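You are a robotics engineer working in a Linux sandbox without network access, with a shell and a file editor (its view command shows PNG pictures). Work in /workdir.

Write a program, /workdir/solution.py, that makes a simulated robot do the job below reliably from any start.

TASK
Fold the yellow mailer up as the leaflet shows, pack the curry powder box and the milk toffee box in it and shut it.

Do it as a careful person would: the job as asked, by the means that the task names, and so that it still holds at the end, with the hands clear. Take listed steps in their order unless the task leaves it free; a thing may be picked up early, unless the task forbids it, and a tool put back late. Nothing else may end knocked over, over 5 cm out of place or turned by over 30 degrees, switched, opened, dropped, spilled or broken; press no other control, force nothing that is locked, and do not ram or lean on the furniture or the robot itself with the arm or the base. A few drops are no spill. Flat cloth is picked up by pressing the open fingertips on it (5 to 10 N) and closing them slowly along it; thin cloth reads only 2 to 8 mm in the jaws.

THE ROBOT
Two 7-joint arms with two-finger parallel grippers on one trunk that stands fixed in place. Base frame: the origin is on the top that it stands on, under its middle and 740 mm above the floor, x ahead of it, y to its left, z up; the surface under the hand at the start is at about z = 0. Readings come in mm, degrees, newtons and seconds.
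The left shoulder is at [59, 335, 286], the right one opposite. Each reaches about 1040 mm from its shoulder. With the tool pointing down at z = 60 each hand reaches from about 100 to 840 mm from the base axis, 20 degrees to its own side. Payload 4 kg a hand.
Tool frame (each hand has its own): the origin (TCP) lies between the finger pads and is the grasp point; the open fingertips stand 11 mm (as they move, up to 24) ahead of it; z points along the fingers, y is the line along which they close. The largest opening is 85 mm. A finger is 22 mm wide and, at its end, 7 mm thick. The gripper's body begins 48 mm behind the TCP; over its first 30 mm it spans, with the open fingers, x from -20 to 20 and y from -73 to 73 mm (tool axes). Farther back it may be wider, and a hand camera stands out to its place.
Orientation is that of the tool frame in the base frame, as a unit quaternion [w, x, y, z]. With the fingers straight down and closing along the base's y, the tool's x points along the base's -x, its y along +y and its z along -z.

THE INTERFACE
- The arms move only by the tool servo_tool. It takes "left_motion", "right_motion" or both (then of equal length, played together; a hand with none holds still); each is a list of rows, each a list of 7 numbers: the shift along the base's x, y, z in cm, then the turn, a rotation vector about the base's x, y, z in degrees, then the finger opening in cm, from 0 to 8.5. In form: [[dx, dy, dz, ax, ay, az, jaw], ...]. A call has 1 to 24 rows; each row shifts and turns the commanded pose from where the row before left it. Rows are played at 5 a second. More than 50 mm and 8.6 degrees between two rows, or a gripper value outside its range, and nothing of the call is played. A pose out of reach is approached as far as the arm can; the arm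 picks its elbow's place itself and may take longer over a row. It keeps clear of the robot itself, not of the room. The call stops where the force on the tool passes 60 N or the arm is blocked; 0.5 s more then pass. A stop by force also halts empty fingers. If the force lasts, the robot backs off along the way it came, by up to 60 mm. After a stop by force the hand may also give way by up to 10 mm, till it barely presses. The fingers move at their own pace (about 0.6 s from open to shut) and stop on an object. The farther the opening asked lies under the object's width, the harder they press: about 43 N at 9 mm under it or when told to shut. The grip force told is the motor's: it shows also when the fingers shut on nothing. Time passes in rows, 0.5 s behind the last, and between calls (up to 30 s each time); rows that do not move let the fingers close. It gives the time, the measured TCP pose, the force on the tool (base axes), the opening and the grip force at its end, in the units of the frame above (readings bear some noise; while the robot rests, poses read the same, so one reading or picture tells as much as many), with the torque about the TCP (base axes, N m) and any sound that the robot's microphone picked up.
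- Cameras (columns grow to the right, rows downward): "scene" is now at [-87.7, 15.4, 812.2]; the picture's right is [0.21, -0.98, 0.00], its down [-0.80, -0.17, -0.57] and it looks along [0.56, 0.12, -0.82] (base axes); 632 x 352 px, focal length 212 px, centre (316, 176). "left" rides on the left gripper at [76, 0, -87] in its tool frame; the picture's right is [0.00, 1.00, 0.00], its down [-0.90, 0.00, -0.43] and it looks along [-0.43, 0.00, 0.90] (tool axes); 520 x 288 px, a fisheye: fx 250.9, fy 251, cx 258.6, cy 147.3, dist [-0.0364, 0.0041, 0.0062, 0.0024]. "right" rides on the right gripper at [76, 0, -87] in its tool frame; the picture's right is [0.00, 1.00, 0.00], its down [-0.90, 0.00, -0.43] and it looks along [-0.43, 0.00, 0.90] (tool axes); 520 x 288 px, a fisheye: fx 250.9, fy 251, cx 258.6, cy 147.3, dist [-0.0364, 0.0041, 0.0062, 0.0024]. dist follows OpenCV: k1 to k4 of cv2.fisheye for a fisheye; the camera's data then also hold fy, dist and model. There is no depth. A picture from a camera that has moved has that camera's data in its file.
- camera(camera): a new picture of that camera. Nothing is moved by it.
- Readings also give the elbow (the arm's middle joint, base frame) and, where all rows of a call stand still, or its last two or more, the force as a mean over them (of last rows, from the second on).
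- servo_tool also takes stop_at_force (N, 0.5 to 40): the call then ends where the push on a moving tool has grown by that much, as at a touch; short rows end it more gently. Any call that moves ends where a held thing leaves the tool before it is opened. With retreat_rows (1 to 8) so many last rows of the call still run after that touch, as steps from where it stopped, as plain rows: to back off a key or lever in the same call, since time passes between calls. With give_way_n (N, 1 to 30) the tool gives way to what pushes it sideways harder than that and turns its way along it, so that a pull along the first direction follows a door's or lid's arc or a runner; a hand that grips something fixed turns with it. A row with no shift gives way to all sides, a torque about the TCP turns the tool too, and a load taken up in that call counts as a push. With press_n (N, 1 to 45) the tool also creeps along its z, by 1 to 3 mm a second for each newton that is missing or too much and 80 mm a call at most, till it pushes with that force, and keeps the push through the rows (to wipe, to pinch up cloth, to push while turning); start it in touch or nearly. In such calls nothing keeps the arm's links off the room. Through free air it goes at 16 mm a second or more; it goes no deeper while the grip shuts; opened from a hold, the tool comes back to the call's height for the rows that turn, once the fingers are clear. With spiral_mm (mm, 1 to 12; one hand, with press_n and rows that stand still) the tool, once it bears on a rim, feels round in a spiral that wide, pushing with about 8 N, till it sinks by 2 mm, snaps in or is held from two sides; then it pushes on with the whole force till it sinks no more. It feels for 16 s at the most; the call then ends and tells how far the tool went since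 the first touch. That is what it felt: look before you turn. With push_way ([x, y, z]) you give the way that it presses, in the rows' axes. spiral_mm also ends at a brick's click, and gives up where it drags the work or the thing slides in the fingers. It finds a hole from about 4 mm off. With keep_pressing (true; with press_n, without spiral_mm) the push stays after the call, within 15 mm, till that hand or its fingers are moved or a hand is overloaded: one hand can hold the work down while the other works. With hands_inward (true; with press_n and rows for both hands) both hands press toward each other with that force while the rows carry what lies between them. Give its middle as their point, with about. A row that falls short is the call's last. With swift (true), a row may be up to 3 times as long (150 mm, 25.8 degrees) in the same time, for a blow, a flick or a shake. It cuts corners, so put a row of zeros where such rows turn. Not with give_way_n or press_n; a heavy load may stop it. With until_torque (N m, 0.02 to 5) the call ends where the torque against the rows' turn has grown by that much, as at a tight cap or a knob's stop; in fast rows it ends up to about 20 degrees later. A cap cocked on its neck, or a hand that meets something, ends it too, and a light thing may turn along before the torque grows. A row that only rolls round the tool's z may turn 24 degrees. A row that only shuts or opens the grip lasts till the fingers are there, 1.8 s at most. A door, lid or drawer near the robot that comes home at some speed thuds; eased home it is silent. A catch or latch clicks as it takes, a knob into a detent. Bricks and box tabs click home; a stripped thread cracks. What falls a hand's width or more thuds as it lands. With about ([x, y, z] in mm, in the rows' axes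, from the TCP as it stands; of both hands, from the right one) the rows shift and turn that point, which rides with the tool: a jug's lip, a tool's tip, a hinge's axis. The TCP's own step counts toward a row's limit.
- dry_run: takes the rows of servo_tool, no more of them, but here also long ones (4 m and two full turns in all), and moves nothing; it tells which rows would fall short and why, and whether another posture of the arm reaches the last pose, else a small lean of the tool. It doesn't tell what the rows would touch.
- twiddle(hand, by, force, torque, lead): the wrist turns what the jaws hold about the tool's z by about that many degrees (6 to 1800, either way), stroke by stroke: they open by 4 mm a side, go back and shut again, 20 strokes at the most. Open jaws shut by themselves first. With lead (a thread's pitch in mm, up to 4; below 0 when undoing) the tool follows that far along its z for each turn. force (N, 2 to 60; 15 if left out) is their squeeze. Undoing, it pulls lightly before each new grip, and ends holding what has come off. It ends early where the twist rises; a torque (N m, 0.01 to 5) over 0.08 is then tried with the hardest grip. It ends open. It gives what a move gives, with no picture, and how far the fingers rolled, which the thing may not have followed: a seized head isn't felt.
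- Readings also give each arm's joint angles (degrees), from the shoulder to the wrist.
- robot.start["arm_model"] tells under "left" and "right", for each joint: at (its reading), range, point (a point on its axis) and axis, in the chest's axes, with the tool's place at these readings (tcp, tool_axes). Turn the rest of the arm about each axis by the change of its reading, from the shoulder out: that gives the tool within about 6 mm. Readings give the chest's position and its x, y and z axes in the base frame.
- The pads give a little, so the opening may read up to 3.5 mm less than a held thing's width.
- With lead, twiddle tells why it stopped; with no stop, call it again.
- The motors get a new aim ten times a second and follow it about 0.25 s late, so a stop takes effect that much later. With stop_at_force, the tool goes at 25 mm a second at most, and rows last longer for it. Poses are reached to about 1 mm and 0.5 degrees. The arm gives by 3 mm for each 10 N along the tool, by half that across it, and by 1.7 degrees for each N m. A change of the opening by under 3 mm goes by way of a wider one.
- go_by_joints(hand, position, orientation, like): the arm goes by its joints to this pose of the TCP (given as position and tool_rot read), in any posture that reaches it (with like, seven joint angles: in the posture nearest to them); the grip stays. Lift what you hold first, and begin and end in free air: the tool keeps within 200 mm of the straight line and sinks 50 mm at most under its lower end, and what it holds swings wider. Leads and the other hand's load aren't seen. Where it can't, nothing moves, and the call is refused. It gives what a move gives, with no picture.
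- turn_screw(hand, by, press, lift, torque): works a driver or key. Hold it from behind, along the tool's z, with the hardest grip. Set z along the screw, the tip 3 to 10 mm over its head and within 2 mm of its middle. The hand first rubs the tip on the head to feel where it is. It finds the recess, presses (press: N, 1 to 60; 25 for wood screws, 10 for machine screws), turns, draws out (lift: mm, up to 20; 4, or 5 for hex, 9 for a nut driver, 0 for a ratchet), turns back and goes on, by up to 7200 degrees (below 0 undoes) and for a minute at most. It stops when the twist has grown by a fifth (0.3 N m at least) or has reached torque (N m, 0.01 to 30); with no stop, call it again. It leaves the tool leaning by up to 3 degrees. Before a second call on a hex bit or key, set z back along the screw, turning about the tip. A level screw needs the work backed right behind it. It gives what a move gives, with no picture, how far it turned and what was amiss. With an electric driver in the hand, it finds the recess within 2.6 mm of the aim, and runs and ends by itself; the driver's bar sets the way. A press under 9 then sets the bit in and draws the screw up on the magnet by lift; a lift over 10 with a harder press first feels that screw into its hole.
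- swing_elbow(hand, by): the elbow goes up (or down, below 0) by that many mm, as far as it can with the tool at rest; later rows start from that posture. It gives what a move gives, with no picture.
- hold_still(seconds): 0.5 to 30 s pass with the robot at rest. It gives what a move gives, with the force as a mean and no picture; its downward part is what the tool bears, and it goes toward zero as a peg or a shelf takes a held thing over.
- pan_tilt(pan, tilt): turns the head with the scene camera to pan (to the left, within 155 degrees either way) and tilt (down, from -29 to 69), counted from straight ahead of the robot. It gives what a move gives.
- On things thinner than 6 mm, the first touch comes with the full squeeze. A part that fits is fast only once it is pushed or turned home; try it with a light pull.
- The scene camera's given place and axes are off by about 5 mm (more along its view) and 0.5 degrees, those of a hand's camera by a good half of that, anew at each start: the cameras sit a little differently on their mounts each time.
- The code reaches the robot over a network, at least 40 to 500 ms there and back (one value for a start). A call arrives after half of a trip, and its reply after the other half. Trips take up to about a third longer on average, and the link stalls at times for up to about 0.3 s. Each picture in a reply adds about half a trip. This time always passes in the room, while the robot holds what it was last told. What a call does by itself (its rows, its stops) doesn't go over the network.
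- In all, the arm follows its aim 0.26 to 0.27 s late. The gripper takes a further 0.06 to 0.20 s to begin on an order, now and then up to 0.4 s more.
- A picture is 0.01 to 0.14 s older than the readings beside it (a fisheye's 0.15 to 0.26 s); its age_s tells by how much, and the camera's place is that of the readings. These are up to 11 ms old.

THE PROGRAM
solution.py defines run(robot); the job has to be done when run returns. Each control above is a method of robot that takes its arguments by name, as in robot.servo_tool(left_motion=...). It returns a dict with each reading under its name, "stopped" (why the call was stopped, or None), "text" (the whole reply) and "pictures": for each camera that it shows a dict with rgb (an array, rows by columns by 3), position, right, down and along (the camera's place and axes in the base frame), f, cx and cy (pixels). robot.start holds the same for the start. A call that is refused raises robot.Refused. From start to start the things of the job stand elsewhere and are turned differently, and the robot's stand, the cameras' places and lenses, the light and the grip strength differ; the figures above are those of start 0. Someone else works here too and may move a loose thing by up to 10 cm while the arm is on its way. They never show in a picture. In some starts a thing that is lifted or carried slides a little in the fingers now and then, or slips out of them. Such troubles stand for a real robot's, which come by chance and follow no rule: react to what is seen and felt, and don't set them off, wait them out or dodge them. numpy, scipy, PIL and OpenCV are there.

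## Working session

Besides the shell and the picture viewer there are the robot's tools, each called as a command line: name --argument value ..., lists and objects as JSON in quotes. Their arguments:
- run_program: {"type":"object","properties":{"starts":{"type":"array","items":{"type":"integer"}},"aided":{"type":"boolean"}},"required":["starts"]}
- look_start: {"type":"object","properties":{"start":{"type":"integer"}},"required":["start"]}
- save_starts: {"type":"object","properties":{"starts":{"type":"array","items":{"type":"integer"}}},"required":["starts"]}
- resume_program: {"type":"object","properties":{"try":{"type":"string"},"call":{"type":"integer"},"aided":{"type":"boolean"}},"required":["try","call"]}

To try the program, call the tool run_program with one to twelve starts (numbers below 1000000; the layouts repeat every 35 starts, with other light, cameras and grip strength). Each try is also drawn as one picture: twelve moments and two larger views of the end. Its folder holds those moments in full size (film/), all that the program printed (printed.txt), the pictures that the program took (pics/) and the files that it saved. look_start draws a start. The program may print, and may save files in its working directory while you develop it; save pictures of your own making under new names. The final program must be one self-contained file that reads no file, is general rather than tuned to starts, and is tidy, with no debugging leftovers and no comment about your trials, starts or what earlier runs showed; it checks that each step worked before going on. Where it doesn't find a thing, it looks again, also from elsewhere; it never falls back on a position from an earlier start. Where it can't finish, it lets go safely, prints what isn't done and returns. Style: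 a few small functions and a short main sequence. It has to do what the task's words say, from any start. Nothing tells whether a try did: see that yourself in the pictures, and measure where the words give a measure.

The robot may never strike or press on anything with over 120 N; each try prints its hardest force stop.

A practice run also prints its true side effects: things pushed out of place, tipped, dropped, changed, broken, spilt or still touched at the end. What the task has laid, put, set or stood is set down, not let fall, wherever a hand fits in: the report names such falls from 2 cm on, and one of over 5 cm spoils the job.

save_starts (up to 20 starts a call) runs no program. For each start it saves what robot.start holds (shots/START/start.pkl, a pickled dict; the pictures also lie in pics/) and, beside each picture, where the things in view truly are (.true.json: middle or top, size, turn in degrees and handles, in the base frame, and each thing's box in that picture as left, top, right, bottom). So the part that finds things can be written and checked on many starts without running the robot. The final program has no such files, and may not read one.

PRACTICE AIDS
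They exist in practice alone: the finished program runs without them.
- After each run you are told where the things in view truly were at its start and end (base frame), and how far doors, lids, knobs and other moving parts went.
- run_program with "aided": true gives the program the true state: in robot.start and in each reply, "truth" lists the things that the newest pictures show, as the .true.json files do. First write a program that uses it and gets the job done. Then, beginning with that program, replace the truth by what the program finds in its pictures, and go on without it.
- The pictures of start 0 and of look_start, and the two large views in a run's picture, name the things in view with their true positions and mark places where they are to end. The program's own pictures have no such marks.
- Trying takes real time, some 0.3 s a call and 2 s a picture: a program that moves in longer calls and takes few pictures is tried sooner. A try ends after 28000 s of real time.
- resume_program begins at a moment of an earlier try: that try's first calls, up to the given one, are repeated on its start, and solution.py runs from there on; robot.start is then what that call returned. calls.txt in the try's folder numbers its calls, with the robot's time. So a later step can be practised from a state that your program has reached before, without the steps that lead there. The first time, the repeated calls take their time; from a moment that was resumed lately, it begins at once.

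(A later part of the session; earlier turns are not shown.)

```bash
cd /workdir && ls && wc -l src/*.py && cat b.sh && cat src/p1_model.py
```

```text
b.sh
drag.py
geo.py
last.sh
lib0.py
lib1.py
lib2.py
mk.sh
mont.py
off.py
pics
run.txt
run2.txt
runs
shots
shots.sh
solution.py
src
start0
steps.py
v
vis.py
   96 src/dev.py
  258 src/p1_model.py
   95 src/p2_room.py
  166 src/p4_hand.py
  168 src/p5_plan.py
  350 src/p6_steps.py
  214 src/p7_job.py
   14 src/p8_main.py
   22 src/survey.py
 1383 total
# usage: b.sh TRUTH [resume state file]
cd /workdir; R=None; [ -n "$2" ] && R="'/workdir/$2'"
cat src/p[0-9]*.py > solution.py; echo "TRUTH, RESUME = $1, $R" >> solution.py; cat src/dev.py >> solution.py; [ -f src/extra.py ] && cat src/extra.py >> solution.py
python -m pyflakes solution.py 2>/dev/null | head; (cd v; python -c "import sys; sys.path.insert(0,'..'); import solution")
"""Fold a flat mailer blank into a box, pack two goods in it and shut it.

Lengths are in mm, angles in degrees, forces in N. A place is (x, y, yaw) on the table. A hand pose is
(x, y, z of the fingertips, lean of the wrist toward x and y, bearing of the hand's camera, opening).
Work on the mailer is laid out in its own frame: origin under the middle of its base, y toward the lid,
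x toward side +1.
"""
import itertools
import re
from collections import namedtuple

import cv2
import numpy as np
from scipy import ndimage
from scipy.spatial.transform import Rotation

X, Y, Z = np.eye(3)
HANDS = ('left', 'right')
OTHER = {'left': 'right', 'right': 'left'}
SIDES = (1, -1)
ORIGIN = np.zeros(3)
DOWN = [0.0, 0.0, -1.0]
FLAT_SLIP = 0.7  # how far fingers slip on the flat blank for each mm that they drag it

# Where across the box each good is set down, and where it is then pushed to.
Good = namedtuple('Good', 'name length width height set_at pushed_to')
GOODS = (Good('curry powder box', 92, 54, 18, 18, 44), Good('milk toffee box', 84, 48, 17, -21, None))


class Trouble(Exception):
    """A step did not work."""


# ---------------------------------------------------------------- geometry

def vec(*values):
    return np.array(values, float)


def norm(v):
    return np.linalg.norm(v, axis=-1)


def unit(v):
    return v / (norm(v)[..., None] + 1e-9)


def dot(a, b):
    return (a * b).sum(-1)


def wrap(angle):
    return (angle + 180) % 360 - 180


def bearing(v):
    return np.degrees(np.arctan2(v[..., 1], v[..., 0]))


def heading(angle):
    return np.stack([np.cos(np.radians(angle)), np.sin(np.radians(angle))], -1)


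def turn(rotation_vector):
    return cv2.Rodrigues(np.radians(rotation_vector))[0]


def spun(v, angle):
    """The plane vectors v turned by angle."""
    c, s = np.moveaxis(heading(angle), -1, 0)
    return np.stack([c * v[..., 0] - s * v[..., 1], s * v[..., 0] + c * v[..., 1]], -1)


def placed(place, points):
    """Points or hand poses, given in the frame of place, in the base frame."""
    place, points = np.asarray(place, float), np.asarray(points, float)
    out = points + 0 * place[..., :1]
    out[..., :2] = place[..., :2] + spun(points, place[..., 2])
    if out.shape[-1] == 7:
        out[..., 3:5] = spun(points[..., 3:5], place[..., 2])
        out[..., 5] += place[..., 2]
    return out


def inverse(place):
    return np.r_[-spun(place, -place[2]), -place[2]]


def between(points, step):
    """The line through points, cut into pieces no longer than step."""
    points = np.asarray(points, float)
    return np.concatenate([np.linspace(a, b, int(norm(b - a) / step) + 2)[1:] for a, b in zip(points, points[1:])])


def gap(centres, radii, balls):
    """Least clearance between the balls (..., n, 3) of these radii and the balls (..., m, 4)."""
    a, b = centres.astype(np.float32), balls.astype(np.float32)
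    square = dot(a, a)[..., None] + dot(b[..., :3], b[..., :3])[..., None, :] - 2 * a @ np.swapaxes(b[..., :3], -1, -2)
    return ((np.sqrt(np.abs(square)) - b[..., None, :, 3]).min(-1) - radii).min(-1)


# ---------------------------------------------------------------- the mailer

HALF = 1.5  # half the card's thickness


def both_ways(half):
    return half + [(-x, y) for x, y in half[::-1]]


def blank():
    """Each panel of the flat blank: its parent, a point of its crease, the way out from it, its outline."""
    panels = {
        'base': (None, None, None, both_ways([(88.3, -51.5), (88.3, 51.5)])),
        'front': ('base', (0, -51.5), -Y, both_ways([(85, -51.5), (85, -113), (10, -113), (7, -106), (1, -103)])),
        'back': ('base', (0, 51.5), Y, both_ways([(85, 51.5), (85, 112.5)])),
        'lid': ('back', (0, 112.5), Y, both_ways([(77, 112.5), (77, 212)])),
        'tuck': ('lid', (0, 212), Y, both_ways([(73, 212), (73, 246), (70, 256), (63, 263), (53, 266)])),
    }
    ear = [(85, 54), (133, 54), (133, 97), (110, 111), (85, 111)]
    wing = [(77, 114), (95, 119), (110, 130), (122, 146), (130, 162), (130, 185), (77, 204)]
    for s in SIDES:
        for name, parent, crease, outline in (
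                ('front ear', 'front', 85, [(x, -y) for x, y in ear]),
                ('back ear', 'back', 85, ear),
                ('wing', 'lid', 77, wing),
                ('outer', 'base', 88.3, [(88.3, -53), (149.4, -53), (149.4, 53), (88.3, 53)]),
                ('top', ('outer', s), 149.4, [(149.4, -48), (156, -48), (156, 48), (149.4, 48)]),
                ('inner', ('top', s), 156, [(156, -48), (215, -46), (215, 46), (156, 48)])):
            panels[name, s] = (parent, (s * crease, 0), s * X, [(s * x, y) for x, y in outline])
    return panels


def rim_of(outline, step=6):
    """Points along an outline, and the outward normals there."""
    outline = np.array(outline, float)
    points = between(np.r_[outline, outline[:1]], step)
    along = points - np.roll(points, 1, 0)
    normals = spun(unit(along), -90) * np.sign(cv2.contourArea(outline.astype(np.float32), True))
    return np.c_[points, 0 * points[:, 0]], np.c_[normals, 0 * points[:, 0]], np.c_[along, 0 * points[:, 0]]


def area_of(outline, step=16):
    """Points spread over a panel, up to its rim."""
    outline = np.array(outline, np.float32)
    low, high = outline.min(0), outline.max(0)
    grid = itertools.product(*[np.linspace(a, b, int((b - a) / step) + 2) for a, b in zip(low, high)])
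    return np.array([(x, y, 0) for x, y in grid if cv2.pointPolygonTest(outline, (float(x), float(y)), True) > -4])


PANELS = blank()
CREASES = list(PANELS)[1:]
LID = ['lid', 'tuck', ('wing', 1), ('wing', -1)]
RIMS = {name: rim_of(panel[3]) for name, panel in PANELS.items()}
AREAS = {name: area_of(panel[3]) for name, panel in PANELS.items()}


def panel_frames(folds, place=(0, 0, 0)):
    """For each panel the turn and shift that take it from the flat blank to where these folds put it."""
    frames = {'base': (turn(place[2] * Z), vec(place[0], place[1], HALF))}
    for name in CREASES:
        parent, (x, y), out, _ = PANELS[name]
        R, shift = frames[parent]
        own = R @ turn(vec(out[1], -out[0], 0) * folds[name])
        frames[name] = (own, shift + (R - own) @ vec(x, y, 0))
    return frames


def card_points(folds, panels=PANELS):
    frames = panel_frames(folds)
    return np.concatenate([AREAS[name] @ frames[name][0].T + frames[name][1] for name in panels])


def card_balls(folds, panels=PANELS):
    """The parts of the card that stand up, as small balls."""
    points = card_points(folds, panels)
    points = np.r_[points[points[:, 2] > 12], [(0, 0, -99)]]
    return np.c_[points, np.full(len(points), 3.0)]


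def card_rim(folds):
    """A few points round each panel."""
    return np.concatenate([RIMS[name][0][::6] @ R.T + shift for name, (R, shift) in panel_frames(folds).items()])


# ---------------------------------------------------------------- the arms

SHOULDER = {'left': vec(60, 335, 286), 'right': vec(60, -335, 286)}
UPPER_ARM, FOREARM, WRIST_TO_TCP = 421, 314, 310
# Balls round a hand: x, y, z from the TCP, radius, and what y gains per mm of opening. Fingertips come first.
HAND_BALLS = np.array(
    [(0, s * 3, 8, 12, s / 2) for s in SIDES]
    + [(x, s * y, z, r, s * k) for s in SIDES
       for x, y, z, r, k in ((0, 7, -28, 17, 0.5), (0, 28, -46, 17, 0.25), (0, 45, -66, 18, 0.1), (58, 22, -178, 28, 0))]
    + [(0, 0, -68, 22, 0), (0, 0, -100, 40, 0), (74, 0, -88, 28, 0), (0, 0, -150, 40, 0), (0, 0, -200, 42, 0),
       (0, 0, -255, 45, 0), (0, 0, -310, 52, 0)])
ON_HAND = len(HAND_BALLS)
RADII = np.r_[HAND_BALLS[:, 3], [48] * 7]


def at(x, y, z, lean_x=0, lean_y=0, camera=0, jaw=0):
    return vec(x, y, z, lean_x, lean_y, camera, jaw)


def home(hand, jaw=85):
    s = np.sign(SHOULDER[hand][1])
    return at(150, s * 680, 335, camera=s * 75, jaw=jaw)


def tip_ahead(opening):
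    return np.interp(opening, [20, 40, 55, 70, 85], [23.9, 22.5, 19.9, 16.2, 10.8])


def tool_axes(poses):
    """The tool's x, y and z axes in these poses."""
    lean = np.radians(norm(poses[..., 3:5]))[..., None]
    toward, camera = unit(poses[..., 3:5]), heading(poses[..., 5])
    part = dot(camera, toward)[..., None]
    x = np.concatenate([camera + (np.cos(lean) - 1) * part * toward, -np.sin(lean) * part], -1)
    z = -np.concatenate([np.sin(lean) * toward, np.cos(lean)], -1)
    return x, np.cross(z, x), z


def tcp_of(pose):
    x, y, z = tool_axes(pose)
    return pose[:3] - tip_ahead(pose[6]) * z, np.stack([x, y, z], -1)


def pose_of(tcp, R, opening):
    lean = -unit(R[:2, 2]) * np.degrees(np.arccos(np.clip(-R[2, 2], -1, 1)))
    camera = bearing(turn(vec(lean[1], -lean[0], 0)) @ R[:, 0])
    return np.r_[tcp + tip_ahead(opening) * R[:, 2], lean, camera, opening]


def arm_balls(hand, poses):
    """Centres of the balls round hand and arm, with the elbow up, and how far the joints are from their ends."""
    x, y, z = tool_axes(poses)
    tcp = poses[..., :3] - tip_ahead(poses[..., 6:]) * z
    local = HAND_BALLS[:, :3] + (poses[..., 6:] * HAND_BALLS[:, 4])[..., None] * Y
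    wrist = tcp - WRIST_TO_TCP * z
    out = wrist - SHOULDER[hand]
    reach, out = norm(out), unit(out)
    span = np.clip(reach, 200, 733)[..., None]
    along = (UPPER_ARM ** 2 - FOREARM ** 2 + span ** 2) / (2 * span)
    elbow = SHOULDER[hand] + out * along + unit(Z - out * out[..., 2:]) * np.sqrt(UPPER_ARM ** 2 - along ** 2)
    links = [wrist + t * (elbow - wrist) for t in (0.25, 0.5, 0.75, 1)]
    links += [elbow + t * (SHOULDER[hand] - elbow) for t in (0.22, 0.45, 0.7)]
    centres = np.concatenate([tcp[..., None, :] + local @ np.stack([x, y, z], -2), np.stack(links, -2)], -2)

    forearm, across = unit(wrist - elbow), unit(np.cross(Z, out))
    bend = np.degrees(np.arccos(np.clip(dot(forearm, z), -1, 1)))
    aside, inward = dot(z, across), dot(z, np.cross(across, forearm))
    level = across - (aside / (1 + dot(forearm, z)))[..., None] * (forearm + z)
    twist = np.degrees(np.arctan2(dot(level, x), -dot(level, y)))
    swivel = np.degrees(np.arctan2(aside * np.sign(inward), np.abs(inward) + 0.3))
    slack = np.minimum.reduce([reach - 252, 722 - reach, 2 * (113 - bend), 165 - np.abs(twist),
                               170 - np.abs(twist + swivel)])
    return centres, slack, twist
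```

```bash
cd /workdir && cat src/p2_room.py src/p4_hand.py
```

```text
# ---------------------------------------------------------------- pictures and the room

def project(picture, points):
    """Pixel positions of points; those behind the camera land far outside."""
    local = (points - picture['position']) @ np.array([picture['right'], picture['down'], picture['along']]).T
    aside = norm(local[..., :2]) + 1e-9
    angle = np.minimum(np.arctan2(aside, local[..., 2]), 1.5)
    if picture.get('model') == 'fisheye':
        radius = angle * np.polyval([*picture['dist'][::-1], 1], angle ** 2)
    else:
        radius = np.tan(angle)
    focal = vec(picture['f'], picture.get('fy', picture['f']))
    return local[..., :2] * (radius / aside)[..., None] * focal + (picture['cx'], picture['cy'])


def sample(image, pixels, outside=np.nan):
    """The image's values at these pixel positions."""
    rows = np.reshape(pixels, (-1, pixels.shape[-2], 2)).astype(np.float32)
    values = cv2.remap(image.astype(np.float32), rows, None, cv2.INTER_LINEAR, borderValue=(outside,) * 4)
    return values.reshape(pixels.shape[:-1] + image.shape[2:])


def with_colours(picture, camera):
    """The picture with its yellowness and redness, which change little with the light; NaN outside the lens."""
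    r, g, b = cv2.GaussianBlur(picture['rgb'].astype(np.float32), (0, 0), 0.7).transpose(2, 0, 1)
    rows, columns = np.indices(r.shape)
    dark = np.hypot(columns - picture['cx'], rows - picture['cy']) > (255 if 'dist' in picture else 999)
    blind = np.where(dark, np.nan, 0).astype(np.float32)
    return dict(picture, camera=camera, position=np.array(picture['position'], float), bright=r + g + b + blind,
                yellow=(g - b) / (g + b + 10) + blind, red=(r - g) / (r + g + 10) + blind)


CELL = 10
CORNER = vec(-400, -900, 0)
GROUND = CORNER + CELL * np.stack([*np.indices((146, 181)), np.zeros((146, 181))], -1)
TALL = 290  # what is taken for the height of things whose top can't be told
POSTS = [(0, 0, 50, 60), (10, 0, 58, 160), (-45, 0, 60, 900), (60, 335, 48, 340), (60, -335, 48, 340)]
YELLOW = 0.36


def lookup(grid, points):
    """A ground grid's values at these points."""
    index = np.rint((points[..., :grid.ndim] - CORNER[:grid.ndim]) / CELL).astype(int)
    return grid[tuple(np.moveaxis(np.clip(index, 0, np.array(grid.shape) - 1), -1, 0))]


def bare_wood(picture, known):
    """Pixels that show the table top or the card: those that join, in like colour, ground cells known to be such."""
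    pixels = project(picture, GROUND)
    redness = sample(picture['red'], pixels)[known]
    if np.isfinite(redness).sum() < 150:
        return np.zeros(picture['red'].shape, bool)
    excess = picture['red'] - np.nanpercentile(redness, 65)
    labels, count = ndimage.label(ndimage.binary_opening((excess > -0.05) & (excess < 0.08), iterations=2))
    on_known = ndimage.map_coordinates(labels, pixels[known].T[::-1], order=0)
    return (labels > 0) & (np.bincount(on_known, minlength=count + 1) > 15)[labels]


def map_room(pictures, goods):
    """The table is the hull of the wood; a thing on it may reach up to where a picture sees wood through it."""
    near = (GROUND[..., 0] > 70) & (norm(GROUND) < 280)
    seen = sum(sample(bare_wood(p, near), project(p, GROUND), 0) > 0.5 for p in pictures if p['camera'] == 'scene')
    labels = ndimage.label(ndimage.binary_opening(seen > 0, iterations=2))[0]
    known = labels == np.bincount(labels[near & (labels > 0)]).argmax()
    hull = cv2.convexHull(cv2.findNonZero(known.astype(np.uint8)))
    table = cv2.fillConvexPoly(np.zeros(known.shape, np.uint8), hull, 1) > 0
    heights = np.where(ndimage.binary_erosion(table, iterations=2), TALL, 0)
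    for picture in pictures:
        wood, eye = bare_wood(picture, known), picture['position']
        for z in range(0, int(min(TALL, eye[2] - 30)), CELL):
            points = GROUND[heights > z] + z * Z
            on_table = lookup(table, eye + (points - eye) * eye[2] / (eye[2] - z))
            through = on_table & (sample(wood, project(picture, points), 0) > 0.5)
            heights[heights > z] = np.where(through, z, heights[heights > z])
    for place in goods:
        heights[norm(GROUND[..., :2] - place[:2]) < 80] = 0
    return Room(table, ndimage.grey_opening(heights, 2))


class Room:
    """Distances to the table's edge, to the things on it and to the robot's posts."""

    def __init__(self, table, heights):
        self.table, self.heights = table, heights
        self.inside = CELL * (ndimage.distance_transform_edt(table) - ndimage.distance_transform_edt(~table))
        things, everything = heights > 0, heights.copy()
        for x, y, radius, top in POSTS:
            off = norm(GROUND[..., :2] - (x, y))
            things &= off > radius + 25
            everything[off < radius] = np.maximum(everything[off < radius], top)
        self.from_things = CELL * (ndimage.distance_transform_edt(~things) - 0.5)
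        solid = everything[..., None] > CELL * np.arange(75)
        self.from_all = CELL * (ndimage.distance_transform_edt(~solid) - ndimage.distance_transform_edt(solid) - 0.5)


# ---------------------------------------------------------------- moving a hand

def clearance(room, hand, poses):
    """The balls of an arm in these base frame poses, the room left to its joints and to things, and its twist."""
    centres, slack, twist = arm_balls(hand, poses)
    free = (lookup(room.from_all, centres[..., :-3, :]) - RADII[:-3]).min(-1) - 4
    above = (centres[..., 2:, 2] - RADII[2:]).min(-1) + 5
    return centres, np.minimum.reduce([slack, free, above]), twist


def find_route(room, hand, start, goal, obstacles, radii):
    """Two poses to pass on the way from start to goal, and by how much the way is tighter than its ends."""
    def judge(vias):
        ends = np.broadcast_to([start, goal], (len(vias), 2, 7))
        knots = np.concatenate([ends[:, :1], vias, ends[:, 1:]], 1)
        legs = np.diff(knots, axis=1)
        poses = (knots[:, :3, None] + legs[:, :, None] * np.linspace(0, 1, 10)[:, None]).reshape(len(vias), -1, 7)
        centres, slack, _ = clearance(room, hand, poses)
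        slack = np.minimum.reduce([slack, poses[..., 2] - 5, gap(centres[..., :-3, :], radii[:-3], obstacles)])
        length = np.maximum(norm(legs[..., :3]), 5 * norm(legs[..., 3:6])).sum(-1) + norm(legs[..., :3]).sum(-1) / 4
        return (np.maximum(0, 25 - slack) ** 2).sum(-1) + length, slack.min(-1), slack[0, [0, -1]].min()

    random = np.random.default_rng(0)
    vias = np.array([[start + t * (goal - start), goal + t * (start - goal)] for t in (0, 0.15, 0.33) for _ in range(6)])
    vias[..., 2] = np.maximum(vias[..., 2], np.tile([0, 110, 170, 240, 310, 380], 3)[:, None])
    vias[:, 0, 6], vias[:, 1, 6] = start[6], goal[6]
    for spread in (1, 1, 0.7, 0.5, 0.3, 1, 0.6, 0.3, 0):
        cost, least, at_ends = judge(vias)
        order = np.argsort(cost)
        best, shortfall = vias[order[0]], min(at_ends, 15) - least[order[0]]
        if shortfall < 1:
            break
        noise = random.normal(size=(90, 2, 7)) * vec(90, 90, 70, 10, 10, 25, 0) * spread
        vias = np.r_[vias[order[:6]], np.tile(vias[order[:6]], (15, 1, 1)) + noise]
    return best, shortfall


class Hand:
    """One arm. Poses and forces go in and out in the mailer's frame."""

    def __init__(self, job, name):
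        self.job, self.name = job, name
        self.jaw = min(85, self.read('opening'))
        self.aim = self.measured()
        self.busy = False  # it holds the mailer
        self.loaded = False  # it carries a good

    @property
    def other(self):
        return self.job.hands[OTHER[self.name]]

    def read(self, what):
        return np.array(self.job.reading[f'{self.name}_{what}'], float)

    def measured(self):
        w, *axis = self.read('tool_rot')
        return pose_of(self.read('position'), Rotation.from_quat([*axis, w]).as_matrix(), self.jaw)

    def pose(self):
        return placed(inverse(self.job.place), self.measured())

    def force(self):
        return placed((0, 0, -self.job.place[2]), self.read('ft_force'))

    def balls(self):
        poses = self.measured()
        poses[6] = self.read('opening')
        return np.c_[arm_balls(self.name, poses)[0], RADII]

    def target(self):
        """The pose that the hand was last told; a free hand is simply taken to be there."""
        if norm(self.force()) < 2.5:
            self.aim = self.measured()
        return placed(inverse(self.job.place), self.aim)

    def move(self, *poses, step=40, **options):
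        """Go through the poses in rows of at most step. Tells whether a touch that was asked for ended the move."""
        path = placed(self.job.place, np.array([self.target(), *poses]))
        path[1:, 5] += 360 * np.round((path[0, 5] - path[1, 5]) / 360)
        rows = []
        for a, b in zip(path, path[1:]):
            d = b - a
            shift = norm(d[:3]) + abs(tip_ahead(b[6]) - tip_ahead(a[6]))
            count = int(max(shift / step, (norm(d[3:5]) + abs(d[5])) / 8)) + 1
            rows += [(a + d * i / count, b[6]) for i in range(1, count + 1)]
        while rows:
            self.job.reading = self.job.robot.servo_tool(**{self.name + '_motion': self.motion(rows[:24])}, **options)
            stopped = self.job.reading['stopped']
            done = int(re.search(r'row (\d+)|$', stopped)[1] or 1) if stopped else 24
            (self.aim, self.jaw), rows = rows[:done][-1], rows[done:]
            if stopped or options or 'out of reach' in self.job.reading['text']:
                self.aim = self.measured()
            if stopped and 'left the tool' not in stopped:
                if 'stop_at_force' in options:
                    return True
                raise Trouble(f'the {self.name} arm was stopped: {stopped}')
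        return False

    def motion(self, rows):
        frames = [tcp_of(pose) for pose in (self.aim, *(pose for pose, _ in rows))]
        return [[*map(float, (q - p) / 10), *map(float, Rotation.from_matrix(S @ R.T).as_rotvec(degrees=True)),
                 float(jaw) / 10] for (p, R), (q, S), (_, jaw) in zip(frames, frames[1:], rows)]

    def shift(self, by, **options):
        return self.move(self.target() + np.r_[by, 0, 0, 0, 0], **options)

    def grip(self, jaw, rows=3, **options):
        """Change the opening with the hand standing still."""
        tcp, R = tcp_of(self.target())
        self.move(*[pose_of(tcp, R, jaw)] * rows, **options)

    def check_grip(self, what):
        if self.read('opening') < 2:
            raise Trouble(f'the fingers missed {what}')

    def touch(self, depth, force=3):
        return self.shift(-depth * Z, step=5, stop_at_force=force)

    def press(self, force, jaw=None, rows=5, **options):
        self.grip(self.jaw if jaw is None else jaw, rows, press_n=force, push_way=DOWN, **options)

    def travel(self, goal):
        """Go to a pose through free air, round the card, the other arm and the things in the room."""
        vias, shortfall = self.route(goal)
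        if shortfall > 5 and not self.other.busy and not self.other.parked():
            self.other.park()
            vias, shortfall = self.route(goal)
        if shortfall > 22:
            raise Trouble(f'no free way for the {self.name} hand')
        self.move(*vias)
        self.raise_elbow()
        if norm(self.pose()[:3] - goal[:3]) > 4:
            self.move(goal)
        if norm(self.pose()[:3] - goal[:3]) > 8:
            raise Trouble(f'the {self.name} hand did not get where it should')

    def route(self, goal):
        start, goal = self.measured(), placed(self.job.place, goal)
        centres, _, (twist, last_twist) = arm_balls(self.name, np.array([start, goal]))
        if abs(twist) > 120:
            twist += 360 * np.round((self.read('joint angles')[6] * -np.sign(SHOULDER[self.name][1]) - twist) / 360)
        swing = wrap(np.diff(bearing(centres[:, ON_HAND - 1] - SHOULDER[self.name]))[0])
        goal[5] += 360 * np.round((start[5] + swing + last_twist - twist - goal[5]) / 360)
        card = card_balls(self.job.folds)
        card[:, :3] = placed(self.job.place, card[:, :3])
        radii = np.r_[RADII[:2] + 35 * self.loaded, RADII[2:]]
        obstacles = np.r_[card, self.other.balls() + 16 * np.eye(4)[3]]
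        vias, shortfall = find_route(self.job.room, self.name, start, goal, obstacles, radii)
        return placed(inverse(self.job.place), np.array([start, *vias, goal])), shortfall

    def raise_elbow(self):
        if norm(self.balls()[ON_HAND + 3, :3] - self.read('elbow')) > 55:
            self.job.reading = self.job.robot.swing_elbow(hand=self.name, by=200.0)

    def parked(self):
        return norm(self.measured()[:3] - home(self.name)[:3]) < 20

    def park(self):
        self.busy = True
        try:
            if not self.parked():
                self.travel(placed(inverse(self.job.place), home(self.name, self.jaw if self.loaded else 85)))
        finally:
            self.busy = False
```

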